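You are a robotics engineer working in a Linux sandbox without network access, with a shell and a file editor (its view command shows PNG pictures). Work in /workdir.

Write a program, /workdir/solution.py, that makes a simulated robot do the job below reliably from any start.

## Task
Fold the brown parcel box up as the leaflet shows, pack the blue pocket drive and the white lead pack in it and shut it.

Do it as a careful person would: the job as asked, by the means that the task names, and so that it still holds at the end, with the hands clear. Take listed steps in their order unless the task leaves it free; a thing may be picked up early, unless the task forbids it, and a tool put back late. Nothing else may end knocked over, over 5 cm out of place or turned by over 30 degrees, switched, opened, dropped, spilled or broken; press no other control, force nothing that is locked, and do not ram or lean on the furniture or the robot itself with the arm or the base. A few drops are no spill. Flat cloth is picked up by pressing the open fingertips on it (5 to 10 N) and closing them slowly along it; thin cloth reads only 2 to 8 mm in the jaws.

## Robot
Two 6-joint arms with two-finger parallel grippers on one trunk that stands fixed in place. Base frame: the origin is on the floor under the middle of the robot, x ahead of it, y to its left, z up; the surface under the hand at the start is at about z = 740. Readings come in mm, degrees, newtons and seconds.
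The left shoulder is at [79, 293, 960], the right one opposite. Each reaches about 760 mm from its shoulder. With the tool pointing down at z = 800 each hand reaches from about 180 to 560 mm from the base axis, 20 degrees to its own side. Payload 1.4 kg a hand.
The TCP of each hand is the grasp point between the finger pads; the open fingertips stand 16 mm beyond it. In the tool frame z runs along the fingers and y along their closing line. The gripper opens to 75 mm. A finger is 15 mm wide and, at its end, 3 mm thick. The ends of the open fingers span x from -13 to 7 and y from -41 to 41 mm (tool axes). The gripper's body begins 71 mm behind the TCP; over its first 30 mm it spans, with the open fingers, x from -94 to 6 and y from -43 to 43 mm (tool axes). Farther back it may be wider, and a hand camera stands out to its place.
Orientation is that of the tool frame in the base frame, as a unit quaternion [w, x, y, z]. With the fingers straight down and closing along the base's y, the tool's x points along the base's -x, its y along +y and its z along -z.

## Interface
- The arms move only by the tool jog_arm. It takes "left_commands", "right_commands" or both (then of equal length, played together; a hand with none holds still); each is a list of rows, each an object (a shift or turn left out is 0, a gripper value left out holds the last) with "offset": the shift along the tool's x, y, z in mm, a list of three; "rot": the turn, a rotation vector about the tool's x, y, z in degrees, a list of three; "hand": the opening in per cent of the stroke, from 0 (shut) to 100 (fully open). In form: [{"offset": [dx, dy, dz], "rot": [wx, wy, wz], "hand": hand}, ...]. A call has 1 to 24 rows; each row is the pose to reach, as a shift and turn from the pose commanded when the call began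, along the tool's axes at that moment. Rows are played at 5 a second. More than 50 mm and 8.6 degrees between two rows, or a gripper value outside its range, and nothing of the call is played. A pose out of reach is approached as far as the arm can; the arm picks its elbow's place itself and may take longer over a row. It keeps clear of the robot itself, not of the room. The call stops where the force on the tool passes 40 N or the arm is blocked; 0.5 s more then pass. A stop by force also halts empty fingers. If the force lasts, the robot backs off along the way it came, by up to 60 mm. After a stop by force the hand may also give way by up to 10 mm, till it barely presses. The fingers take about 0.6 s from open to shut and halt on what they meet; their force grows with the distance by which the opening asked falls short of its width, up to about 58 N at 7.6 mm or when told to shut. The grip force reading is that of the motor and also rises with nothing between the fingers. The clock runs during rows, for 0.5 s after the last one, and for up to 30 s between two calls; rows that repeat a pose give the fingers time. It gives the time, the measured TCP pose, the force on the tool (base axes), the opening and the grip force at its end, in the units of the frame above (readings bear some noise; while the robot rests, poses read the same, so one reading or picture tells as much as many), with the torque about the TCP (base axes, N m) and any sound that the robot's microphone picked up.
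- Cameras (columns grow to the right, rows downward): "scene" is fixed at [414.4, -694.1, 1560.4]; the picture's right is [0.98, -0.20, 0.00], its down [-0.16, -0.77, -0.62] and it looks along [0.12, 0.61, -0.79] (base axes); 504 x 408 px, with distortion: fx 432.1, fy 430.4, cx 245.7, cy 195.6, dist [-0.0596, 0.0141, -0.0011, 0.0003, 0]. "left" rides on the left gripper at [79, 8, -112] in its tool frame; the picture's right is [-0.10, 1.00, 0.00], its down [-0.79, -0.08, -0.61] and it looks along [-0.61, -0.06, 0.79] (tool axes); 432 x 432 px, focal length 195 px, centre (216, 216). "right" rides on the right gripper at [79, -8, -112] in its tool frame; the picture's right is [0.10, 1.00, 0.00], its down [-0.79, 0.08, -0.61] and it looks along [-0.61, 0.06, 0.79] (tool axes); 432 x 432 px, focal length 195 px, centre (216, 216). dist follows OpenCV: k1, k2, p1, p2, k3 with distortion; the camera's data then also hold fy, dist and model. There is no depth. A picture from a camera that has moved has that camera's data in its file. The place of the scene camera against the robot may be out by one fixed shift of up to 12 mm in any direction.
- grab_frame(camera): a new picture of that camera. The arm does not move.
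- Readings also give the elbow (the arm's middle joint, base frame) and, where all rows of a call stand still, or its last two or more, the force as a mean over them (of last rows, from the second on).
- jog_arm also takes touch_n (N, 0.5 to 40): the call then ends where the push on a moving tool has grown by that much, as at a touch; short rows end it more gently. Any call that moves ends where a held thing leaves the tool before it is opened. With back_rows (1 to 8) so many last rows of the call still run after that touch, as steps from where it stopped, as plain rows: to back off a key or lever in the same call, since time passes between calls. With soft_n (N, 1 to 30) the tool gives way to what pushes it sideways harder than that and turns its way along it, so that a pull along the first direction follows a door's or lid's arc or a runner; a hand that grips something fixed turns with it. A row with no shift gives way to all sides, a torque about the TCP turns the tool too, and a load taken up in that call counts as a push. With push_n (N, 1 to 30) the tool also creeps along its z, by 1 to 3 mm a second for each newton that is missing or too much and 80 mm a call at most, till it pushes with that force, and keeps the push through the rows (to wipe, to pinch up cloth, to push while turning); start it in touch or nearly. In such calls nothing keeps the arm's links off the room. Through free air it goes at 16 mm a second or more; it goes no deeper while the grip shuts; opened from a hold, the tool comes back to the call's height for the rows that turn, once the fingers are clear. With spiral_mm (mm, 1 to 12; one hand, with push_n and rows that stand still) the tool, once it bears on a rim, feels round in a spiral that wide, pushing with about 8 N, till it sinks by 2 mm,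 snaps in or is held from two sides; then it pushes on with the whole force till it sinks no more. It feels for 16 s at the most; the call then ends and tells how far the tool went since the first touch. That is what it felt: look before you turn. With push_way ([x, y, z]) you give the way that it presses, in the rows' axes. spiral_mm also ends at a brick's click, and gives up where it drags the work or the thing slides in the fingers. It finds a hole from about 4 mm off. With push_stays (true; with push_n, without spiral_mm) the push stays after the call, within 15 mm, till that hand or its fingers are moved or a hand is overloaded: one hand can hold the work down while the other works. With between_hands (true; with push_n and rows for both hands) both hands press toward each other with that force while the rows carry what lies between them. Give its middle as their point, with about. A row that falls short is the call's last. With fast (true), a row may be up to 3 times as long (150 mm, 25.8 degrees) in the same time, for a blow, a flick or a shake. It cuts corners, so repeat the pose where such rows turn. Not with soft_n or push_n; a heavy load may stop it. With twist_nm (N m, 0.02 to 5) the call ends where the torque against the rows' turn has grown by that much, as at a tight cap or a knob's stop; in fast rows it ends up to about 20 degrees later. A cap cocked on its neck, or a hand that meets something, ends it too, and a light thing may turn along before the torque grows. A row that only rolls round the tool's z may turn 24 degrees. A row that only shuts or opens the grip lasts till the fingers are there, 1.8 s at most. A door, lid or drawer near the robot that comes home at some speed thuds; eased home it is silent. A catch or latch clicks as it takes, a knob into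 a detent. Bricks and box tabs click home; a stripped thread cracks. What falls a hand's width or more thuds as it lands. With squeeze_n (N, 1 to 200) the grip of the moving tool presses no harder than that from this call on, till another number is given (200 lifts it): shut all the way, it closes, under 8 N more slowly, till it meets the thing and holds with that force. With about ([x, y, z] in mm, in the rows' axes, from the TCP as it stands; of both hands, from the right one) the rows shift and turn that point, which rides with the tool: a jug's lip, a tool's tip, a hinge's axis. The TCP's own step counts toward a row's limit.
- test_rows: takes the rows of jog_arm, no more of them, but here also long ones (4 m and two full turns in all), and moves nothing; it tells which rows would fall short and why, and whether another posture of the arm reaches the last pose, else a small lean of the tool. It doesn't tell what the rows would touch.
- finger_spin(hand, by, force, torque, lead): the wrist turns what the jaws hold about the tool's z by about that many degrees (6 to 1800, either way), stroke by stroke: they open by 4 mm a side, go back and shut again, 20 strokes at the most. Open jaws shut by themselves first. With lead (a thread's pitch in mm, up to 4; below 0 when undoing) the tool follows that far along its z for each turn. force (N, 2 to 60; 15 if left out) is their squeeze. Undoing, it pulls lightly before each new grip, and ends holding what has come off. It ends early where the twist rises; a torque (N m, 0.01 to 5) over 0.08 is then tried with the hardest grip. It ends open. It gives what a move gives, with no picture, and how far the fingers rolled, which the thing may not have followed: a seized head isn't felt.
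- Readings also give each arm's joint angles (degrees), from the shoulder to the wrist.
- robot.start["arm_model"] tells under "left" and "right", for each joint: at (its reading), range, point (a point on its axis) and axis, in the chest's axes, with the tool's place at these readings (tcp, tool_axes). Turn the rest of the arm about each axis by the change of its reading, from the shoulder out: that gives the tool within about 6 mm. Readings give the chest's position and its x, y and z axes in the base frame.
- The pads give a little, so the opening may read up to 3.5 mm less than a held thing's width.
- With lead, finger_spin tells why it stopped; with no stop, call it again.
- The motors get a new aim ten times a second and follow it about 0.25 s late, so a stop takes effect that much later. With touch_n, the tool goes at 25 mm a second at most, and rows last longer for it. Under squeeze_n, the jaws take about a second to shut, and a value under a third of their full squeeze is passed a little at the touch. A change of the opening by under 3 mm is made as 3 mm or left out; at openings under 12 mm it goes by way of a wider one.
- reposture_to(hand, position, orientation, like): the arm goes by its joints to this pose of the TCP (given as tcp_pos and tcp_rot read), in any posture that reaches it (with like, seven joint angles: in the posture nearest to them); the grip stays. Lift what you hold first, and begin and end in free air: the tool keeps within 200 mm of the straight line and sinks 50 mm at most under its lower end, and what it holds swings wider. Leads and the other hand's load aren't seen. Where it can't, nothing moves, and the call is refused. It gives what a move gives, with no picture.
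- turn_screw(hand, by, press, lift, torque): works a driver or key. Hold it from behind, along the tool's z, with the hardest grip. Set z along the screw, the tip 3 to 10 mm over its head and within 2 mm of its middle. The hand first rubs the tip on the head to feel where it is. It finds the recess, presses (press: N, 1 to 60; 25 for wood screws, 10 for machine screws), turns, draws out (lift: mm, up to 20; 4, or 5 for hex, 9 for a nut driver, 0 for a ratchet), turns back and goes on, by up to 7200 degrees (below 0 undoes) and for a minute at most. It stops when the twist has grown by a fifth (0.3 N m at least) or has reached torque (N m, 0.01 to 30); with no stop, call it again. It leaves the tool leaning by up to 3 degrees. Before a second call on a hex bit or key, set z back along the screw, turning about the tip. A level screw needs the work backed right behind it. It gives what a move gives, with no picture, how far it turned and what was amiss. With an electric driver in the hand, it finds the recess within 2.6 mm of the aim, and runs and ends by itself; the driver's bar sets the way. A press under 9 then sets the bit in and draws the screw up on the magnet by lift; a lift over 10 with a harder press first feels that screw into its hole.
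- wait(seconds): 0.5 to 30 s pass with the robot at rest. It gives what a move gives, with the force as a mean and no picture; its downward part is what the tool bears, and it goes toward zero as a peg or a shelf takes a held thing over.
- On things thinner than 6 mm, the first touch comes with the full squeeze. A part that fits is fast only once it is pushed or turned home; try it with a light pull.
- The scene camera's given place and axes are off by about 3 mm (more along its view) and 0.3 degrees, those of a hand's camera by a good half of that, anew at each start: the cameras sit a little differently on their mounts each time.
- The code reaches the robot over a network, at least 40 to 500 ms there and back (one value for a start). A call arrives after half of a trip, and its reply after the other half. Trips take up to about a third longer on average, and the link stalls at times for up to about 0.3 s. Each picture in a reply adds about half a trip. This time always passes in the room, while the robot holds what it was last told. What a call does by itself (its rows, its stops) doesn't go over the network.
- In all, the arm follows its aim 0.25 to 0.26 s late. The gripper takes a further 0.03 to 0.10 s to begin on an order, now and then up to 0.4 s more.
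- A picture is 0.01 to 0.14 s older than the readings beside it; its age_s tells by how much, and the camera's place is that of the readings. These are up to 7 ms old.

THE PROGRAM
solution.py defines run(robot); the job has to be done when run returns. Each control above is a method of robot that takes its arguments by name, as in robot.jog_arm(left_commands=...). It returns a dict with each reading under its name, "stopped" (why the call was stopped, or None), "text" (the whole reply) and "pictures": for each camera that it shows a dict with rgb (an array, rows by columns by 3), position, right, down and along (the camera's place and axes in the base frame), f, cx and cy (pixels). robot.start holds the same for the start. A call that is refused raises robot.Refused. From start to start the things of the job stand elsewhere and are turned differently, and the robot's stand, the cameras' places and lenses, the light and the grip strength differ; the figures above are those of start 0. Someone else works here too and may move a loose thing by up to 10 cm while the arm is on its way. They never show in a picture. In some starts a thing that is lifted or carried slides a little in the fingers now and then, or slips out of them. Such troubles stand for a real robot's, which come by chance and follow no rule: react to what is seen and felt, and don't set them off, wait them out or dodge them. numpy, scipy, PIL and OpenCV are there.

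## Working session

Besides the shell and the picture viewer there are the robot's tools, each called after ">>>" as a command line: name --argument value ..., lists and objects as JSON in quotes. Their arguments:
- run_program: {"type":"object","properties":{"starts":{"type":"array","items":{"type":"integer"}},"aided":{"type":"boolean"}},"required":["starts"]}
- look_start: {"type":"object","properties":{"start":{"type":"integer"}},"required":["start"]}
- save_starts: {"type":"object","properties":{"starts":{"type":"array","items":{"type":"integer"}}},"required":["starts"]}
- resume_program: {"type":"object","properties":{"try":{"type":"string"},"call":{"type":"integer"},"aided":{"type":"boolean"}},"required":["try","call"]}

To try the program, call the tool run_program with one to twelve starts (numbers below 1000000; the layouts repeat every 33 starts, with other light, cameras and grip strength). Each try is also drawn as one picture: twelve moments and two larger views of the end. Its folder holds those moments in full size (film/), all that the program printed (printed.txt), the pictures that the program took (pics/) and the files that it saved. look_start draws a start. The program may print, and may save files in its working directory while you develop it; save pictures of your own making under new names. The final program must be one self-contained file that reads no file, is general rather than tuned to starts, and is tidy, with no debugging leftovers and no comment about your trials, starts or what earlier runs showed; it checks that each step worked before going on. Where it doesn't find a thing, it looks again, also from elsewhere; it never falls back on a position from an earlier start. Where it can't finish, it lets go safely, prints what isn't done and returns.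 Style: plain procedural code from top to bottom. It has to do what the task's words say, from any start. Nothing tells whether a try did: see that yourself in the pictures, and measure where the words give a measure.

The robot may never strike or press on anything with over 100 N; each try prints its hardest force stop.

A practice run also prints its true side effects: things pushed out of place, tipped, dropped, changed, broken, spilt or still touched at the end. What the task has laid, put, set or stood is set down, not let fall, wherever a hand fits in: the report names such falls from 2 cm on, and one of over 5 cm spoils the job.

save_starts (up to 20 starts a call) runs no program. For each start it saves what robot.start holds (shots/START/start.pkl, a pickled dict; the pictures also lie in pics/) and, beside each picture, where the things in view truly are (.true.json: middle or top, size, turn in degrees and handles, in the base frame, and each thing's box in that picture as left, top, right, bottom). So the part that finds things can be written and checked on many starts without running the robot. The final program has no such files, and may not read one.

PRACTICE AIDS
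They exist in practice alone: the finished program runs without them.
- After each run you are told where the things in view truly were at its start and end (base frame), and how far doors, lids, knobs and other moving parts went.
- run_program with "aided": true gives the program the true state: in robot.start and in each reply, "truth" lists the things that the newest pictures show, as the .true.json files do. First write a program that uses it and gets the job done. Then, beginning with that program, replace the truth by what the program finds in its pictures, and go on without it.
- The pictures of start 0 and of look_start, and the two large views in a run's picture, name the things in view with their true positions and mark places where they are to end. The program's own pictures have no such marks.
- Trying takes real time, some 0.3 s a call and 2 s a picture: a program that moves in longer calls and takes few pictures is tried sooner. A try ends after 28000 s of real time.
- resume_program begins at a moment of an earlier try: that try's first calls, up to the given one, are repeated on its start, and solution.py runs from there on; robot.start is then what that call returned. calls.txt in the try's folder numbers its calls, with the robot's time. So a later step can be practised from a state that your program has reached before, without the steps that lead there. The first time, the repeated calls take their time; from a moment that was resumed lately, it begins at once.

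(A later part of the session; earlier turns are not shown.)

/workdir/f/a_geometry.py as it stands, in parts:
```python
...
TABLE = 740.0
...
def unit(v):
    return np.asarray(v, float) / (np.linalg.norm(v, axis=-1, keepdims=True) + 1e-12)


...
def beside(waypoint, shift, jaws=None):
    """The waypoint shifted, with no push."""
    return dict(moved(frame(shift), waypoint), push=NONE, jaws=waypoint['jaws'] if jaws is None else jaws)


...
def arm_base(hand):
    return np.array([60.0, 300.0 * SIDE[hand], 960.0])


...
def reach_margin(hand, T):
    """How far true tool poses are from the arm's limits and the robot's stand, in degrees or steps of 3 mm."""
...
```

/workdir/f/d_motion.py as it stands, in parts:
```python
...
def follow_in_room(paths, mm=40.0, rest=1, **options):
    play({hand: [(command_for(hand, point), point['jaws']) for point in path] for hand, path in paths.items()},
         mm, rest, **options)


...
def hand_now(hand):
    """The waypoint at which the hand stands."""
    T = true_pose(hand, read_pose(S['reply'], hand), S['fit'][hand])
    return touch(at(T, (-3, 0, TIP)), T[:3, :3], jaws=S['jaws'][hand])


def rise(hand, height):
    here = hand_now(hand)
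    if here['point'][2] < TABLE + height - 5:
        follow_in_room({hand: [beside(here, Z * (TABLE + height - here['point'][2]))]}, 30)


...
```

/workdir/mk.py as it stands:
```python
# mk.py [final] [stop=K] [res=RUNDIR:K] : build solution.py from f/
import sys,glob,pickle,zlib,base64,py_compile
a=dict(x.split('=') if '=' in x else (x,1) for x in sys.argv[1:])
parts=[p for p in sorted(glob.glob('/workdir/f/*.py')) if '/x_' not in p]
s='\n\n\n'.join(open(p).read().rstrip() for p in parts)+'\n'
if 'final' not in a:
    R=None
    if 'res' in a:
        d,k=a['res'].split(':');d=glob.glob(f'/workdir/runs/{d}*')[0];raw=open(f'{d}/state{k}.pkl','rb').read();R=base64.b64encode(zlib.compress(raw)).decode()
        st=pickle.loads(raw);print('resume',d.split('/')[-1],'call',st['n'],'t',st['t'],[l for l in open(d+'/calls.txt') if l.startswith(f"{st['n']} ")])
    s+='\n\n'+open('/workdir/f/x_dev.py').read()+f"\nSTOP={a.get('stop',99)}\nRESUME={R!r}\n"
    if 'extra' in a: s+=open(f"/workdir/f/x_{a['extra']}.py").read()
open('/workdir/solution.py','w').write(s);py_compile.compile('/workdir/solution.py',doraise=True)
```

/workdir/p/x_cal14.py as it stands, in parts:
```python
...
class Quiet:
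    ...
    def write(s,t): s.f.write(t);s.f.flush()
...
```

```bash
cd /workdir; cat f/h_items.py f/z_run.py f/x_dev.py mock.py
```

```text
# ---------------------------------------------------------------- the items

def grip_on(item, side, lean):
    """The waypoint that takes the item across its width, in the item's frame."""
    return touch((0, 4 * side, item['floor'] + 5 + lean / 10), tool_axes(side * Y, lean), jaws=2 * item['half'][0] + 16)


def choose_grip(item):
    """The best margin of reach, with the hand, the camera's side and the lean that give it."""
    options = []
    for lean in (20, 28, 10):
        for hand in HANDS:
            for side in MARK:
                grip = moved(pose_of(item), grip_on(item, side, lean))
                poses = np.array([beside(grip, z * Z)['pose'] for z in (0, 80)])
                options.append((min(reach_margin(hand, poses).min(), 5), hand, side, lean))
    return max(options, key=lambda option: option[0])


def follow_item(item, view):
    """Updates the item's place from the view, if it fits; the item may lie on the table or on the card."""
    view = dict(view, table=view['table'] + view['card'])
    for reach in (16, 120):
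        trial = dict(item)
        search_place([view], trial, reach, reach / 2)
        if fit_outline([view], trial, (8, 4, 3))[0] > 0.75:
            item['place'] = trial['place']
            return True
    return False


def look_at_item(item):
    hand = min(HANDS, key=lambda hand: np.linalg.norm(arm_base(hand)[:2] - item['place'][:2]) - 100 * SIDE[hand])
    park(other(hand))
    view = view_from(hand, pose_of(item)[:3, 3] + 20 * SIDE[hand] * Y, SIDE[hand] * Y, free_height())
    if not follow_item(item, view):
        find_item(item)


def pull_nearer(item):
    """Lays a fingertip on an item that no grip reaches and draws it toward the left arm."""
    top = pose_of(item)[:3, 3] + item['thick'] * Z
    way = unit(np.array([330, 230, top[2]]) - top)
    back = unit((arm_base('left') - top) * (1, 1, 0))
    options = [('left', touch(top, turn(np.cross(Z, back), tilt) @ tool_axes(turn(Z, swing) @ back)))
               for tilt in (30, 40, 50, 60) for swing in (90, -90)]
    for distance in (min(130, np.linalg.norm(top[:2] - (330, 230))), 90, 60, 40):
        path = at(pose_of(item), points_of(item))[:, None] + np.outer(np.linspace(0, distance, 6), way)
        if all(gap_to(rest, path).min() > 5 for rest in S['items'] if rest is not item) and drag(options, distance * way):
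            item['place'] = item['place'] + 0.9 * distance * way
            return look_at_item(item)
    raise Failed(f"the {item['name']} cannot be reached")


def within_reach(item):
    for _ in range(4):
        if choose_grip(item)[0] > 2:
            break
        look_at_item(item)
        if choose_grip(item)[0] <= 2:
            pull_nearer(item)
    return choose_grip(item)[1:]


def take(item, hand, side, lean):
    """Comes over the item, looks where it lies now, and takes it."""
    grip = grip_on(item, side, lean)
    park(other(hand))
    rise(hand, free_height())
    for _ in range(3):
        aim = pose_of(item)
        travel(hand, moved(aim, beside(grip, Z * (free_height() - 25), OPEN)))
        if not follow_item(item, shoot(hand)):
            find_item(item)
            raise Failed(f"the {item['name']} lay elsewhere")
        if apart(aim, pose_of(item))[0] < 15:
            break
    grip = moved(pose_of(item), grip)
    if reach_margin(hand, grip['pose']) < 0:
        raise Failed(f"the {item['name']} lay out of that grip's reach")
    follow_in_room({hand: [beside(grip, z * Z) for z in (60, 35, 35, 15, 4, 0)]}, 30)
    follow_in_room({hand: [dict(grip, jaws=0)] * 6}, squeeze_n=25)
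    check_grip(item, hand)


def check_grip(item, hand):
    if not -6 < S['reply'][hand + '_finger_gap'] - 2 * item['half'][0] < 3:
        raise Failed(f"the {item['name']} is not in the fingers")


def item_way(item, hand, grip, goal):
    """Waypoints that carry the gripped item to just over the goal, level, and no higher than what it passes needs."""
    start = pose_of(item)
    spin = bearing(*(goal[:3, :3] @ start[:3, :3].T)[1::-1, 0])
    shares = np.linspace(0, 1, int(np.linalg.norm(goal[:2, 3] - start[:2, 3]) / 20) + 6)
    ways = [[frame(np.append((start + t * (goal - start))[:2, 3], TABLE), turn(Z, t * angle) @ start[:3, :3]) for t in shares]
            for angle in (spin, spin - 360 * np.sign(spin))]
    way = max(ways, key=lambda way: reach_margin(hand, np.array([frame(60 * Z) @ T @ grip['pose'] for T in way])).min())
    own = np.vstack([points_of(item) * (1, 1, 0), at(grip['pose'], TOOL_CORNERS) - 20 * Z])
    others = np.vstack([at(pose_of(thing), points_of(thing)) + thing['thick'] / 2 * Z
                        for thing in [S['box']] + S['items'] if thing is not item])
    heights = []
    for T in way:
        offsets = others - at(T, own)[:, None]
        heights.append(max([18.0, *(offsets[np.linalg.norm(offsets[..., :2], axis=-1) < 35, 2] + 12)]))
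    heights = [max(heights[max(k - 1, 0):k + 2]) for k in range(len(way))]
    return [moved(frame(z * Z) @ T, dict(grip, jaws=0, push=1.5 * Z)) for T, z in zip(way, heights)]


def move_item(item, hand, side, lean, goal):
    """Takes the item and sets it down with its underside's middle at the goal (a frame in the room)."""
    take(item, hand, side, lean)
    grip = grip_on(item, side, lean)
    way = item_way(item, hand, grip, goal)
    end = moved(goal @ frame(-item['floor'] * Z), dict(grip, jaws=0))
    height = way[-1]['point'][2] - end['point'][2]
    S['carrying'] = True
    follow_in_room({hand: way + [beside(end, height * Z)]}, 25)
    check_grip(item, hand)
    follow_in_room({hand: [beside(end, 8 * Z), beside(end, 3 * Z), end, dict(end, push=-2 * Z)]}, 15)
    S['carrying'] = False
    jaws = 2 * item['half'][0] + 7
    follow_in_room({hand: [beside(end, z * Z, jaws) for z in (0, 0, 0, 0, 15, 30, 85)]})
    item['place'] = np.array([*goal[:2, 3], bearing(goal[1, 0], goal[0, 0])])


def set_aside(item, zone):
    """Moves an item that lies in the zone of the work (points in the room) to the nearest free spot outside it."""
    def done():
        return gap_to(item, zone).min() > 14

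    def act():
        hand, side, lean = within_reach(item)
        if done():
            return
        places = lattice(range(230, 600, 15), range(60, 440, 15), range(0, 360, 15))
        frames, grip = on_table(places), grip_on(item, side, lean)
        spots = spread_over(frames, points_of(item) * (1.4, 1.1, 0))
        margins = [reach_margin(hand, frame(z * Z) @ frames @ grip['pose']) for z in (0, 80)]
        margins += [charted('footing', spots).min(1) / 2]
        margins += [(gap_to(rest, spots).min(1) - 15) / 3 for rest in S['items'] if rest is not item]
        busy = np.vstack([zone, at(pose_of(S['box']), points_of(S['box']))])
        margins.append([((np.abs(at(inv(T), busy)[:, :2]) - item['half']).max(1).min() - 20) / 3 for T in frames])
        best = (np.minimum(np.min(margins, 0), 7) - 0.004 * place_distance(places, item['place'])).argmax()
        move_item(item, hand, side, lean, frames[best])

    until(f"Setting the {item['name']} aside", done, act, 4)


def berth(item, s):
    """Where the item is let down in the box: along that side wall, tipped so that the finger clears the wall."""
    return frame((s * (62 - item['half'][0]), 4, CARD + item['half'][0] * sin(8)), turn(Y, -8 * s))


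def packed(item):
    corners = at(inv(pose_of(S['box'])) @ pose_of(item), item['points'])
    return np.abs(corners[:, 0]).max() < 73 and -62 < corners[:, 1].min() and corners[:, 1].max() < 72


def pack_item(item, s):
    box, tried = S['box'], []

    def done():
        if tried:
            hand = tried[-1]
            view = view_of_box(hand, 40 * outward(hand)[1])
            follow_box([view], {}, 16)
            if not follow_item(item, view):
                find_item(item)
            item['floor'] = CARD * (np.abs(at(inv(pose_of(box)), pose_of(item)[:3, 3])[:2]).max() < HALF_Y)
        return packed(item)

    def act():
        hand, side, lean = within_reach(item)
        inside = berth(item, s) @ frame(R=turn(Z, 0 if side * outward(hand)[1] > 0 else 180))
        end = moved(inside, grip_on(item, side, lean))
        ready_for([{hand: [beside(end, 70 * Z), end]}])
        tried.append(hand)
        move_item(item, hand, side, lean, pose_of(box) @ inside @ np.diag([box['flip'], 1, 1, 1]))
        item['floor'] = CARD

    until(f"Packing the {item['name']}", done, act, 5)
# ---------------------------------------------------------------- the job

def begin(robot):
    cameras = {name: new_view(picture)['pose'] for name, picture in robot.start['pictures'].items()}
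    poses = {hand: read_pose(robot.start, hand) for hand in HANDS}
    S.clear()
    S.update(robot=robot, reply=robot.start, command=poses, jaws={hand: OPEN for hand in HANDS},
             fit={hand: ARM_MEAN for hand in HANDS}, camera={hand: inv(poses[hand]) @ cameras[hand] for hand in HANDS},
             box=new_box(), views=[], clicks=0, carrying=False, calibrated=False,
             items=[new_item('lead pack', 'white', 100, 50, 20), new_item('pocket drive', 'blue', 98, 54, 17)])
    S['camera']['scene'] = cameras['scene']


def look_around():
    until('Calibrating the arms', lambda: S['calibrated'], calibrate, 3)
    survey()
    S['box']['flip'] = 1.0 if cos(S['box']['place'][2]) < 0 else -1.0
    S['front hand'], S['back hand'] = HANDS[::int(S['box']['flip'])]


def clear_the_table():
    jobs = [ear_needs(end, s) for end in MARK for s in MARK] + [front_needs()]
    choose_home(jobs)
    zone = np.vstack([swept_points(job) for job in jobs])
    zone = at(on_table(S['home'], S['box']['flip']), zone[zone[:, 2] < 30])
    for item in sorted(S['items'], key=lambda item: item['place'][0]):
        set_aside(item, zone)


def fold_sides():
    fold_alone('side-', 85, 9)
    fold_alone('side+', 85, 9)


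def fold_ears():
    for end in (-1, 1):
        for s in (1, -1):
            fold_ear(end, s)


def fold_flap_and_wings():
    fold_alone('flap', 44, 5)
    fold_alone('wing+', 86, 8)
    fold_alone('wing-', 86, 8)


def pack_items():
    for item, s in zip(S['items'], (-1, 1)):
        pack_item(item, s)


STEPS = [look_around, clear_the_table, fold_sides, fold_ears, fold_front, fold_flap_and_wings, raise_back, pack_items, shut_lid]


def run(robot):
    begin(robot)
    for step in STEPS:
        step()
# ---- dev hooks (not part of the final program)
import pickle,time,zlib,base64,traceback,os
np.set_printoptions(suppress=True,linewidth=220,precision=1)
_f=open('out.txt','w');_p=print
def print(*a): _p(*a,file=_f,flush=True)
SHORT={'right side':'side+','left side':'side-','right front ear':'front ear+','left front ear':'front ear-','right back ear':'back ear+','left back ear':'back ear-','front wall':'front','wall top':'top','inner wall':'inner','back wall':'back','lid':'lid','lid flap':'flap','right lid wing':'wing+','left lid wing':'wing-'}
D=dict(n=0,calls=[],shots=[],A={},P={},off=np.zeros(3))
def _truth(r):
    for t in r.get('truth') or []:
        if 'now' in t:
            n=SHORT.get(t['name'][17:],t['name'])
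            D['A'][n]=t['now']
        elif 'centre' in t: D['P'][t['name']]=np.array([*t['centre'][:2],t['yaw'],t['centre'][2]-740,t.get('tilt',0)])
def TA():
    sw=str.maketrans('+-','-+') if S['box']['flip']<0 else {}
    return {k.translate(sw):v for k,v in D['A'].items()}
def ab(n): return n.replace('front ear','fe').replace('back ear','be').replace('side','s').replace('wing','w').replace('front','F').replace('inner','I').replace('top','T').replace('back','B').replace('lid','L').replace('flap','fl')
def state_line(only=None): return ' '.join(f'{ab(k)}{v:.0f}' if k[-1] not in '+-' else f'{ab(k)}:{v:.0f}' for k,v in sorted(TA().items()) if abs(v)>1.5 and (only is None or only(k)))
_call=call
def call(name,**a):
    r=_call(name,**a);D['n']+=1;_truth(r)
    if name=='grab_frame':
        D['shots'].append(dict(n=D['n'],cam=a['camera'],pic=r['pictures'][a['camera']],A=TA(),P=dict(D['P']),fit=dict(S['fit']),camera=dict(S['camera']),place=S['box']['place'],angles=dict(S['box']['angles']),flip=S['box']['flip']))
    else:
        import sys;fr=sys._getframe(1);who=[]
        while fr:
            if fr.f_code.co_name not in('play','follow','follow_in_room','until','<lambda>','run','<listcomp>','<dictcomp>','_run','w'): who.append(fr.f_code.co_name+':'+str(fr.f_lineno))
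            if fr.f_code.co_name=='run': break
            fr=fr.f_back
        B=pose_of(S['box']) if S['box']['place'] is not None else np.eye(4);tips={}
        for h in HANDS:
            if h+'_commands' in a: tips[h]=(at(inv(B),hand_now(h)['point']),B[:3,:3].T@r[h+'_contact_force'],r[h+'_finger_gap'],r[h+'_grasp_force'])
        odd=[l[:200] for l in r['text'].split('\n') if 'reach' in l or 'stopped' in l or 'heard' in l]
        D['calls'].append(dict(n=D['n'],t=r['time_s'],who=who[:3],tips=tips,A=TA(),P=dict(D['P']),odd=odd,place=S['box']['place']))
        if odd: print('  !!',D['n'],who[:2],odd)
    return r
def perr(thing,name,half=False):
    if name not in D['P']: return ''
    e=thing['place']-D['P'][name][:3]
    e[2]=wrapped(2*(e[2]-90))/2 if half else wrapped(e[2])
    return e
_follow_box=follow_box
def follow_box(views,creases,reach):
    ok=_follow_box(views,creases,reach);A=TA();b=S['box']
    print(D['n'],'t%.0f'%S['reply']['time_s'],'look' if ok else 'LOOK FAILED',b['place'].round().astype(int),'err',perr(b,'brown parcel box')-D['off'] if A else '',' '.join(f"{ab(k)}={b['angles'][k]:.0f}({A.get(k,0):.0f})" for k in creases))
    return ok
_fit_arms=fit_arms
def fit_arms(s,r):
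    D['mis']=_fit_arms(s,r);D['sight']=s;return D['mis']
_calibrate=calibrate
def calibrate():
    try: _calibrate()
    finally:
        if D['P']: D['off']=perr(S['box'],'brown parcel box')
        print('calibrated t',S['reply']['time_s'],'off',D['off'],'n',''.join(o['hand'][0] for o in D.get('sight',[])),'mis',D.get('mis',np.zeros(1)).round())
def save_state(k):
    st={key:v for key,v in S.items() if key not in('robot','reply','views')}
    pickle.dump(dict(S=st,k=k,n=D['n'],off=D['off'],t=S['reply']['time_s']),open(f'state{k}.pkl','wb'))
def run(robot):
    begin(robot);_truth(robot.start);k0=0;t0=time.time()
    try:
        if RESUME:
            R=pickle.loads(zlib.decompress(base64.b64decode(RESUME)));S.update(R['S']);k0=R['k'];D['n']=R['n'];D['off']=R['off']
        for k,step in enumerate(STEPS):
            if k<k0: continue
            if k>=STOP: break
            save_state(k);print('==',k,step.__name__,'call',D['n'],'t',S['reply']['time_s'],state_line());step()
        else: k+=1
        save_state(k);print('END t',S['reply']['time_s'],state_line(),{n[:5]:p for n,p in D['P'].items()})
    except Exception:
        print(traceback.format_exc()[-900:],state_line())
    print('real',round(time.time()-t0))
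    pickle.dump(D['shots'],open('shots.pkl','wb'));pickle.dump(D['calls'],open('calls.pkl','wb'))
# mock.py STATEFILE... : runs the plan from state1 with no physics and no vision; lists reach trouble
import sys,glob,pickle,os,time
for f in sorted(glob.glob('/workdir/f/*.py')):
    if '/x_' not in f: exec(compile(open(f).read(),f,'exec'))
np.set_printoptions(suppress=True,linewidth=200,precision=0)
V=os.environ.get('V')
class Robot:
    class Refused(Exception): pass
    def __init__(s): s.T=dict(S['command']);s.t=0;s.gap={h:75 for h in HANDS};s.n=0
    def reply(s):
        r=dict(stopped=None,text='',time_s=s.t)
        for h,T in s.T.items():
            x,y,z,w=Rotation.from_matrix(T[:3,:3]).as_quat();r[h+'_tcp_pos']=T[:3,3];r[h+'_tcp_rot']=[w,x,y,z];r[h+'_finger_gap']=s.gap[h]
        return r
    def jog_arm(s,**k):
        for h in HANDS:
            rows=k.get(h+'_commands')
            if not rows: continue
            assert len(rows)<=24;A=s.T[h];prev=A
            for r in rows:
                T=A@frame(r['offset'],turn(r['rot']));d,a=apart(prev,T);assert d<=50 and a<=8.6,(d,a);prev=T
            s.T[h]=prev;s.gap[h]=rows[-1]['hand']*.75;n=len(rows)
        s.t+=n*.2+.8;s.n+=1;return s.reply()
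def who():
    fr=sys._getframe(2);w=[]
    while fr and len(w)<3:
        if fr.f_code.co_name not in('play','follow','follow_in_room','until','<lambda>','<listcomp>','<dictcomp>','go_to'): w.append(fr.f_code.co_name+':'+str(fr.f_lineno))
        fr=fr.f_back
    return '<'.join(w)
_cf=command_for;bad={}
def command_for(h,w):
    m=reach_margin(h,w['pose'])
    if m<-.5: k=h[0]+':'+who();bad[k]=min(bad.get(k,0),round(float(m)))
    return _cf(h,w)
def shoot(c): S['robot'].t+=.5;S['pics']=S.get('pics',0)+1;return {}
def follow_box(v,c,r):
    a=S['box']['angles']
    if a['front']==45: a.update(front=90,top=90,inner=90);S['clicks']=2
    return True
def follow_item(i,v): return True
def check_grip(i,h): pass
def wrap(n):
    f=globals()[n]
    def w(*a):
        r=f(*a);log.append(f"{n[:5]}{(a[0]['place'] if isinstance(a[0],dict) else S['box']['place']).round().astype(int)}");return r
    globals()[n]=w
for n in('carry_box','drag_blank','move_item','pull_nearer'): wrap(n)
_rf=ready_for
def ready_for(jobs):
    k=_rf(jobs);m=job_margins(S['box']['place'][None],jobs[k],S['items'])[0]
    if m<1.5: log.append(f'!m{m:.0f}')
    return k
files={}
for d in sorted(glob.glob('/workdir/runs/*/state1.pkl')): files[int(d.split('start')[1].split('/')[0])]=d
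for i in ([int(a) for a in sys.argv[1:]] or sorted(k for k in files if k<33)):
    S.clear();S.update(pickle.load(open(files[i],'rb'))['S']);S['robot']=Robot();S['reply']=S['robot'].reply();log=[];bad.clear();t0=time.time()
    S['box']={**new_box(),'place':S['box']['place']}
    S['items']=[{**new_item(*a),'place':it['place']} for it,a in zip(S['items'],(('lead pack','white',100,50,20),('pocket drive','blue',98,54,17)))]
    S['box']['flip']=1.0 if cos(S['box']['place'][2])<0 else -1.0;S['front hand'],S['back hand']=HANDS[::int(S['box']['flip'])]
    try:
        for k,step in enumerate(STEPS[1:]):
            log.append(f'|{k+1}');step()
            if k==0: log.append(f"home{S['home'].astype(int)}")
    except Failed as e: log.append('FAILED '+str(e))
    print(i,re.sub(' +',' ',' '.join(log)).replace('[ ','['),bad or '','t',round(S['robot'].t),'pics',S['pics'],'cpu',round(time.time()-t0))
```

```bash
cd /workdir; python3 - <<'E'
import re
p='f/d_motion.py';s=open(p).read()
s=s.replace('''    here = hand_now(hand)
    if here['point'][2] < TABLE + height - 5:
        follow_in_room({hand: [beside(here, Z * (TABLE + height - here['point'][2]))]}, 30)
''','''    """Lifts the fingertips to that height: straight up, or a little toward the shoulder where the arm is stretched."""
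    here = hand_now(hand)
    climb, inward = TABLE + height - here['point'][2], unit((arm_base(hand) - here['point']) * (1, 1, 0))
    if climb > 5:
        tops = [beside(here, climb * Z + shift * inward) for shift in (0, 15, 30, 60)]
        margins = reach_margin(hand, np.array([top['pose'] for top in tops]))
        follow_in_room({hand: [tops[np.minimum(margins, 1).argmax()]]}, 30)
''')
open(p,'w').write(s)
E
python3 mock.py 14 0; python3 mk.py
```

```text
14 |1 home[388 -84 180] |2 drag_[403 -88 190] |3 |4 |5 |6 |7 carry[388 -72 180] move_[425 -76 0] move_[353 -76 0] |8 {'l:move_item:118<w:45<act:179': -2} t 839 pics 62 cpu 4
0 |1 home[388 -84 180] |2 drag_[388 -100 167] |3 carry[388 -84 180] |4 |5 |6 |7 move_[425 -88 0] pull_[563 136 115] move_[353 -88 0] |8 carry[388 -84 174]  t 823 pics 65 cpu 5
```

>>> run_program --starts '[14,0,2,26]' --aided true

```text
start 14: the program ran to its end; ended at 373 s after 130 calls; force stops 0; side effects: none; picture: runs/053_start14/film.png
truly, at the start (base frame, mm): brown parcel box middle [457.0, -95.0, 741.0], turned -170.0 degrees; blue pocket drive middle [451.0, 251.0, 748.0], turned 68.0 degrees; brown parcel box inside top [458.0, -97.0, 743.0], turned -170.0 degrees; white lead pack middle [299.0, 215.0, 750.0], turned -19.0 degrees; brown parcel box right side middle [350.0, -114.0, 741.0], turned to 0.0 degrees (shut 90.0, open 0.0); brown parcel box right front ear middle [332.0, -8.0, 741.0], turned to -0.0 degrees (shut 90.0, open 0.0); brown parcel box front wall middle [439.0, 9.0, 741.0], turned to -0.0 degrees (shut 90.0, open 0.0); brown parcel box right back ear middle [368.0, -218.0, 741.0], turned to 0.0 degrees (shut 90.0, open 0.0); brown parcel box wall top middle [435.0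, 37.0, 741.0], turned to -0.0 degrees (shut 90.0, open 0.0); brown parcel box inner wall middle [430.0, 64.0, 741.0], turned to 0.0 degrees (shut 90.0, open 0.0); brown parcel box back wall middle [475.0, -200.0, 741.0], turned to -0.0 degrees (shut 90.0, open 0.0); brown parcel box left side middle [565.0, -77.0, 741.0], turned to 0.0 degrees (shut 90.0, open 0.0); brown parcel box left front ear middle [546.0, 29.0, 741.0], turned to -0.0 degrees (shut 90.0, open 0.0); brown parcel box right lid wing middle [396.0, -320.0, 741.0], turned to 0.0 degrees (shut 90.0, open 0.0); brown parcel box left back ear middle [582.0, -181.0, 741.0], turned to 0.0 degrees (shut 90.0, open 0.0); brown parcel box lid middle [493.0, -300.0, 741.0], turned to 0.0 degrees (shut 90.0, open 0.0)
truly, at the end (base frame, mm): brown parcel box middle [374.0, -106.0, 741.0], turned -172.0 degrees; blue pocket drive middle [451.0, 251.0, 748.0], turned 68.0 degrees; brown parcel box inside top [374.0, -108.0, 743.0], turned -172.0 degrees; white lead pack middle [299.0, 215.0, 750.0], turned -19.0 degrees; brown parcel box back wall middle [389.0, -211.0, 742.0], turned to 0.0 degrees (shut 90.0, open 0.0); brown parcel box left back ear middle [496.0, -195.0, 745.0], turned to 0.2 degrees (shut 90.0, open 0.0); brown parcel box left side middle [481.0, -91.0, 745.0], turned to 7.7 degrees (shut 90.0, open 0.0); brown parcel box right back ear middle [281.0, -226.0, 742.0], turned to 0.2 degrees (shut 90.0, open 0.0); brown parcel box lid middle [403.0, -311.0, 742.0], turned to -0.0 degrees (shut 90.0, open 0.0); brown parcel box right side middle [266.0, -121.0, 742.0], turned to 0.3 degrees (shut 90.0, open 0.0); brown parcel box left lid wing middle [501.0, -301.0, 742.0], turned to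 0.2 degrees (shut 90.0, open 0.0); brown parcel box right lid wing middle [306.0, -328.0, 742.0], turned to 0.1 degrees (shut 90.0, open 0.0); brown parcel box front wall middle [359.0, -1.0, 742.0], turned to 0.2 degrees (shut 90.0, open 0.0); brown parcel box left front ear middle [466.0, 16.0, 745.0], turned to 0.1 degrees (shut 90.0, open 0.0); brown parcel box wall top middle [355.0, 27.0, 742.0], turned to -0.0 degrees (shut 90.0, open 0.0); brown parcel box right front ear middle [252.0, -15.0, 742.0], turned to 0.3 degrees (shut 90.0, open 0.0)
truly, parts that move: brown parcel box right side turns from 90 (shut) to 0 (open) degrees: 0 at the start, 0 to 0.3 on the way, 0.3 at the end; brown parcel box right front ear turns from 90 (shut) to 0 (open) degrees: -0 at the start, -0 to 0.4 on the way, 0.3 at the end; brown parcel box front wall turns from 90 (shut) to 0 (open) degrees: -0 at the start, -0 to 0.2 on the way, 0.2 at the end; brown parcel box right back ear turns from 90 (shut) to 0 (open) degrees: 0 at the start, 0 to 0.2 on the way, 0.2 at the end; brown parcel box wall top turns from 90 (shut) to 0 (open) degrees: -0 at the start, -0 to -0 on the way, -0 at the end; brown parcel box inner wall turns from 90 (shut) to 0 (open) degrees: 0 at the start, 0 to 0 on the way, -0 at the end; brown parcel box back wall turns from 90 (shut) to 0 (open) degrees: -0 at the start, -0 to 0.1 on the way, 0 at the end; brown parcel box left side turns from 90 (shut) to 0 (open) degrees: 0 at the start, 0 to 7.7 on the way, 7.7 at the end

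start 0: the program ran to its end; ended at 353 s after 184 calls; force stops 0; side effects: none; picture: runs/053_start0/film.png
truly, at the start (base frame, mm): brown parcel box middle [527.0, -114.0, 741.0], turned 167.0 degrees; blue pocket drive middle [673.0, 95.0, 748.0], turned -155.0 degrees; brown parcel box inside top [527.0, -115.0, 743.0], turned 167.0 degrees; white lead pack middle [490.0, 202.0, 750.0], turned -130.0 degrees; brown parcel box lid flap middle [460.0, -410.0, 741.0], turned to 0.0 degrees (shut 90.0, open 0.0); brown parcel box right front ear middle [445.0, 15.0, 741.0], turned to -0.0 degrees (shut 90.0, open 0.0); brown parcel box right lid wing middle [385.0, -297.0, 741.0], turned to 0.0 degrees (shut 90.0, open 0.0); brown parcel box inner wall middle [562.0, 44.0, 741.0], turned to 0.0 degrees (shut 90.0, open 0.0); brown parcel box lid middle [482.0, -316.0, 741.0], turned to 0.0 degrees (shut 90.0, open 0.0); brown parcel box wall top middle [556.0, 17.0, 741.0], turned to -0.0 degrees (shut 90.0, open 0.0); brown parcel box front wall middle [550.0, -10.0, 741.0], turned to -0.0 degrees (shut 90.0, open 0.0); brown parcel box right side middle [421.0, -90.0, 741.0], turned to 0.0 degrees (shut 90.0, open 0.0); brown parcel box left lid wing middle [577.0, -340.0, 741.0], turned to 0.0 degrees (shut 90.0, open 0.0); brown parcel box right back ear middle [398.0, -193.0, 741.0], turned to 0.0 degrees (shut 90.0, open 0.0); brown parcel box back wall middle [504.0, -217.0, 741.0], turned to -0.0 degrees (shut 90.0, open 0.0); brown parcel box left front ear middle [656.0, -33.0, 741.0], turned to -0.0 degrees (shut 90.0, open 0.0)
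truly, at the end (base frame, mm): brown parcel box middle [394.0, -96.0, 742.0], turned 165.0 degrees; blue pocket drive middle [673.0, 95.0, 748.0], turned -155.0 degrees; brown parcel box inside top [394.0, -98.0, 743.0], turned 165.0 degrees; white lead pack middle [490.0, 202.0, 750.0], turned -130.0 degrees; brown parcel box back wall middle [366.0, -199.0, 742.0], turned to -0.0 degrees (shut 90.0, open 0.0); brown parcel box left back ear middle [471.0, -226.0, 744.0], turned to 0.5 degrees (shut 90.0, open 0.0); brown parcel box right back ear middle [262.0, -170.0, 742.0], turned to 0.3 degrees (shut 90.0, open 0.0); brown parcel box lid middle [340.0, -296.0, 741.0], turned to 0.0 degrees (shut 90.0, open 0.0); brown parcel box left side middle [499.0, -124.0, 744.0], turned to 5.7 degrees (shut 90.0, open 0.0); brown parcel box right side middle [289.0, -68.0, 742.0], turned to 0.2 degrees (shut 90.0, open 0.0); brown parcel box right lid wing middle [244.0, -273.0, 742.0], turned to 0.3 degrees (shut 90.0, open 0.0); brown parcel box left lid wing middle [434.0, -325.0, 742.0], turned to 0.2 degrees (shut 90.0, open 0.0); brown parcel box front wall middle [422.0, 7.0, 742.0], turned to 0.1 degrees (shut 90.0, open 0.0); brown parcel box wall top middle [430.0, 33.0, 742.0], turned to 0.0 degrees (shut 90.0, open 0.0); brown parcel box left front ear middle [527.0, -21.0, 744.0], turned to 0.3 degrees (shut 90.0, open 0.0); brown parcel box right front ear middle [318.0, 36.0, 742.0], turned to 0.3 degrees (shut 90.0, open 0.0)
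truly, parts that move: brown parcel box lid flap turns from 90 (shut) to 0 (open) degrees: 0 at the start, 0 to 0 on the way, 0 at the end; brown parcel box right front ear turns from 90 (shut) to 0 (open) degrees: -0 at the start, -0 to 0.3 on the way, 0.3 at the end; brown parcel box right lid wing turns from 90 (shut) to 0 (open) degrees: 0 at the start, 0 to 0.3 on the way, 0.3 at the end; brown parcel box inner wall turns from 90 (shut) to 0 (open) degrees: 0 at the start, 0 to 0 on the way, 0 at the end; brown parcel box lid turns from 90 (shut) to 0 (open) degrees: 0 at the start, -0.1 to 0.1 on the way, 0 at the end; brown parcel box wall top turns from 90 (shut) to 0 (open) degrees: -0 at the start, -0 to -0 on the way, 0 at the end; brown parcel box front wall turns from 90 (shut) to 0 (open) degrees: -0 at the start, -0 to 0.3 on the way, 0.1 at the end; brown parcel box right side turns from 90 (shut) to 0 (open) degrees: 0 at the start, 0 to 0.2 on the way, 0.2 at the end

start 2: the program ran to its end; ended at 347 s after 154 calls; force stops 0; side effects: none; picture: runs/053_start2/film.png
truly, at the start (base frame, mm): brown parcel box middle [328.0, -24.0, 741.0], turned -169.0 degrees; blue pocket drive middle [448.0, 198.0, 748.0], turned -48.0 degrees; brown parcel box inside top [329.0, -25.0, 743.0], turned -169.0 degrees; white lead pack middle [317.0, 272.0, 750.0], turned 179.0 degrees; brown parcel box right side middle [222.0, -45.0, 741.0], turned to 0.0 degrees (shut 90.0, open 0.0); brown parcel box right back ear middle [242.0, -148.0, 741.0], turned to 0.0 degrees (shut 90.0, open 0.0); brown parcel box right front ear middle [201.0, 61.0, 741.0], turned to -0.0 degrees (shut 90.0, open 0.0); brown parcel box back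 wall middle [349.0, -128.0, 741.0], turned to -0.0 degrees (shut 90.0, open 0.0); brown parcel box front wall middle [308.0, 81.0, 741.0], turned to -0.0 degrees (shut 90.0, open 0.0); brown parcel box wall top middle [302.0, 108.0, 741.0], turned to -0.0 degrees (shut 90.0, open 0.0); brown parcel box inner wall middle [297.0, 135.0, 741.0], turned to 0.0 degrees (shut 90.0, open 0.0); brown parcel box left side middle [435.0, -2.0, 741.0], turned to 0.0 degrees (shut 90.0, open 0.0); brown parcel box left back ear middle [455.0, -106.0, 741.0], turned to 0.0 degrees (shut 90.0, open 0.0); brown parcel box left front ear middle [414.0, 103.0, 741.0], turned to -0.0 degrees (shut 90.0, open 0.0); brown parcel box right lid wing middle [273.0, -249.0, 741.0], turned to 0.0 degrees (shut 90.0, open 0.0); brown parcel box lid middle [369.0, -227.0, 741.0], turned to 0.0 degrees (shut 90.0, open 0.0)
truly, at the end (base frame, mm): brown parcel box middle [291.0, -34.0, 742.0], turned -167.0 degrees; blue pocket drive middle [448.0, 198.0, 748.0], turned -48.0 degrees; brown parcel box inside top [292.0, -35.0, 743.0], turned -167.0 degrees; white lead pack middle [317.0, 272.0, 750.0], turned 179.0 degrees; brown parcel box back wall middle [315.0, -137.0, 742.0], turned to -0.0 degrees (shut 90.0, open 0.0); brown parcel box left back ear middle [417.0, -113.0, 754.0], turned to 0.1 degrees (shut 90.0, open 0.0); brown parcel box right back ear middle [209.0, -161.0, 742.0], turned to 0.3 degrees (shut 90.0, open 0.0); brown parcel box left side middle [394.0, -10.0, 754.0], turned to 29.6 degrees (shut 90.0, open 0.0); brown parcel box lid middle [337.0, -236.0, 741.0], turned to 0.0 degrees (shut 90.0, open 0.0); brown parcel box right side middle [185.0, -57.0, 742.0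], turned to 0.2 degrees (shut 90.0, open 0.0); brown parcel box left lid wing middle [434.0, -217.0, 742.0], turned to 0.1 degrees (shut 90.0, open 0.0); brown parcel box right lid wing middle [242.0, -260.0, 742.0], turned to 0.0 degrees (shut 90.0, open 0.0); brown parcel box front wall middle [268.0, 70.0, 742.0], turned to 0.3 degrees (shut 90.0, open 0.0); brown parcel box left front ear middle [371.0, 94.0, 754.0], turned to -0.0 degrees (shut 90.0, open 0.0); brown parcel box wall top middle [262.0, 97.0, 742.0], turned to -0.1 degrees (shut 90.0, open 0.0); brown parcel box right front ear middle [162.0, 47.0, 742.0], turned to 0.3 degrees (shut 90.0, open 0.0)
truly, parts that move: brown parcel box right side turns from 90 (shut) to 0 (open) degrees: 0 at the start, 0 to 0.2 on the way, 0.2 at the end; brown parcel box right back ear turns from 90 (shut) to 0 (open) degrees: 0 at the start, 0 to 0.3 on the way, 0.3 at the end; brown parcel box right front ear turns from 90 (shut) to 0 (open) degrees: -0 at the start, -0 to 0.3 on the way, 0.3 at the end; brown parcel box back wall turns from 90 (shut) to 0 (open) degrees: -0 at the start, -0 to 0.1 on the way, -0 at the end; brown parcel box front wall turns from 90 (shut) to 0 (open) degrees: -0 at the start, -0 to 0.3 on the way, 0.3 at the end; brown parcel box wall top turns from 90 (shut) to 0 (open) degrees: -0 at the start, -0.1 to -0 on the way, -0.1 at the end; brown parcel box inner wall turns from 90 (shut) to 0 (open) degrees: 0 at the start, 0 to 0 on the way, -0 at the end; brown parcel box left side turns from 90 (shut) to 0 (open) degrees: 0 at the start, 0 to 29.6 on the way, 29.6 at the end

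start 26: the program ran to its end; ended at 559 s after 205 calls; force stops 0; side effects: none; picture: runs/053_start26/film.png
truly, at the start (base frame, mm): brown parcel box middle [415.0, -285.0, 741.0], turned 168.0 degrees; blue pocket drive middle [585.0, -8.0, 748.0], turned 94.0 degrees; brown parcel box inside top [414.0, -287.0, 743.0], turned 168.0 degrees; white lead pack middle [449.0, -2.0, 750.0], turned 145.0 degrees; brown parcel box right side middle [309.0, -262.0, 741.0], turned to 0.0 degrees (shut 90.0, open 0.0); brown parcel box right back ear middle [286.0, -365.0, 741.0], turned to 0.0 degrees (shut 90.0, open 0.0); brown parcel box back wall middle [392.0, -389.0, 741.0], turned to -0.0 degrees (shut 90.0, open 0.0); brown parcel box right front ear middle [332.0, -157.0, 741.0], turned to -0.0 degrees (shut 90.0, open 0.0); brown parcel box front wall middle [437.0, -181.0, 741.0], turned to -0.0 degrees (shut 90.0, open 0.0); brown parcel box right lid wing middle [274.0, -469.0, 741.0], turned to 0.0 degrees (shut 90.0, open 0.0); brown parcel box wall top middle [443.0, -154.0, 741.0], turned to -0.0 degrees (shut 90.0, open 0.0); brown parcel box lid middle [370.0, -487.0, 741.0], turned to 0.0 degrees (shut 90.0, open 0.0); brown parcel box left side middle [521.0, -308.0, 741.0], turned to 0.0 degrees (shut 90.0, open 0.0); brown parcel box inner wall middle [449.0, -127.0, 741.0], turned to 0.0 degrees (shut 90.0, open 0.0); brown parcel box left back ear middle [498.0, -411.0, 741.0], turned to 0.0 degrees (shut 90.0, open 0.0); brown parcel box left front ear middle [544.0, -203.0, 741.0], turned to -0.0 degrees (shut 90.0, open 0.0)
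truly, at the end (base frame, mm): brown parcel box middle [292.0, -267.0, 741.0], turned 163.0 degrees; blue pocket drive middle [585.0, -8.0, 748.0], turned 94.0 degrees; brown parcel box inside top [291.0, -269.0, 743.0], turned 163.0 degrees; white lead pack middle [503.0, 150.0, 750.0], turned 150.0 degrees; brown parcel box back wall middle [260.0, -368.0, 742.0], turned to 0.0 degrees (shut 90.0, open 0.0); brown parcel box left back ear middle [361.0, -400.0, 753.0], turned to 0.0 degrees (shut 90.0, open 0.0); brown parcel box right back ear middle [156.0, -335.0, 742.0], turned to 0.3 degrees (shut 90.0, open 0.0); brown parcel box left side middle [393.0, -299.0, 753.0], turned to 27.1 degrees (shut 90.0, open 0.0); brown parcel box lid middle [229.0, -465.0, 742.0], turned to -0.0 degrees (shut 90.0, open 0.0); brown parcel box right side middle [188.0, -234.0, 742.0], turned to 0.4 degrees (shut 90.0, open 0.0); brown parcel box left lid wing middle [322.0, -497.0, 742.0], turned to 0.2 degrees (shut 90.0, open 0.0); brown parcel box right lid wing middle [134.0, -438.0, 742.0], turned to 0.0 degrees (shut 90.0, open 0.0); brown parcel box front wall middle [323.0, -166.0, 742.0], turned to 0.2 degrees (shut 90.0, open 0.0); brown parcel box left front ear middle [425.0, -196.0, 753.0], turned to -0.0 degrees (shut 90.0, open 0.0); brown parcel box wall top middle [332.0, -139.0, 742.0], turned to -0.1 degrees (shut 90.0, open 0.0); brown parcel box right front ear middle [220.0, -132.0, 742.0], turned to 0.3 degrees (shut 90.0, open 0.0)
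truly, parts that move: brown parcel box right side turns from 90 (shut) to 0 (open) degrees: 0 at the start, 0 to 0.4 on the way, 0.4 at the end; brown parcel box right back ear turns from 90 (shut) to 0 (open) degrees: 0 at the start, 0 to 0.4 on the way, 0.3 at the end; brown parcel box back wall turns from 90 (shut) to 0 (open) degrees: -0 at the start, -0 to 0.1 on the way, 0 at the end; brown parcel box right front ear turns from 90 (shut) to 0 (open) degrees: -0 at the start, -0 to 0.4 on the way, 0.3 at the end; brown parcel box front wall turns from 90 (shut) to 0 (open) degrees: -0 at the start, -0 to 0.3 on the way, 0.2 at the end; brown parcel box right lid wing turns from 90 (shut) to 0 (open) degrees: 0 at the start, 0 to 0 on the way, 0 at the end; brown parcel box wall top turns from 90 (shut) to 0 (open) degrees: -0 at the start, -0.1 to -0 on the way, -0.1 at the end; brown parcel box lid turns from 90 (shut) to 0 (open) degrees: 0 at the start, -0.1 to 0 on the way, -0 at the end
```

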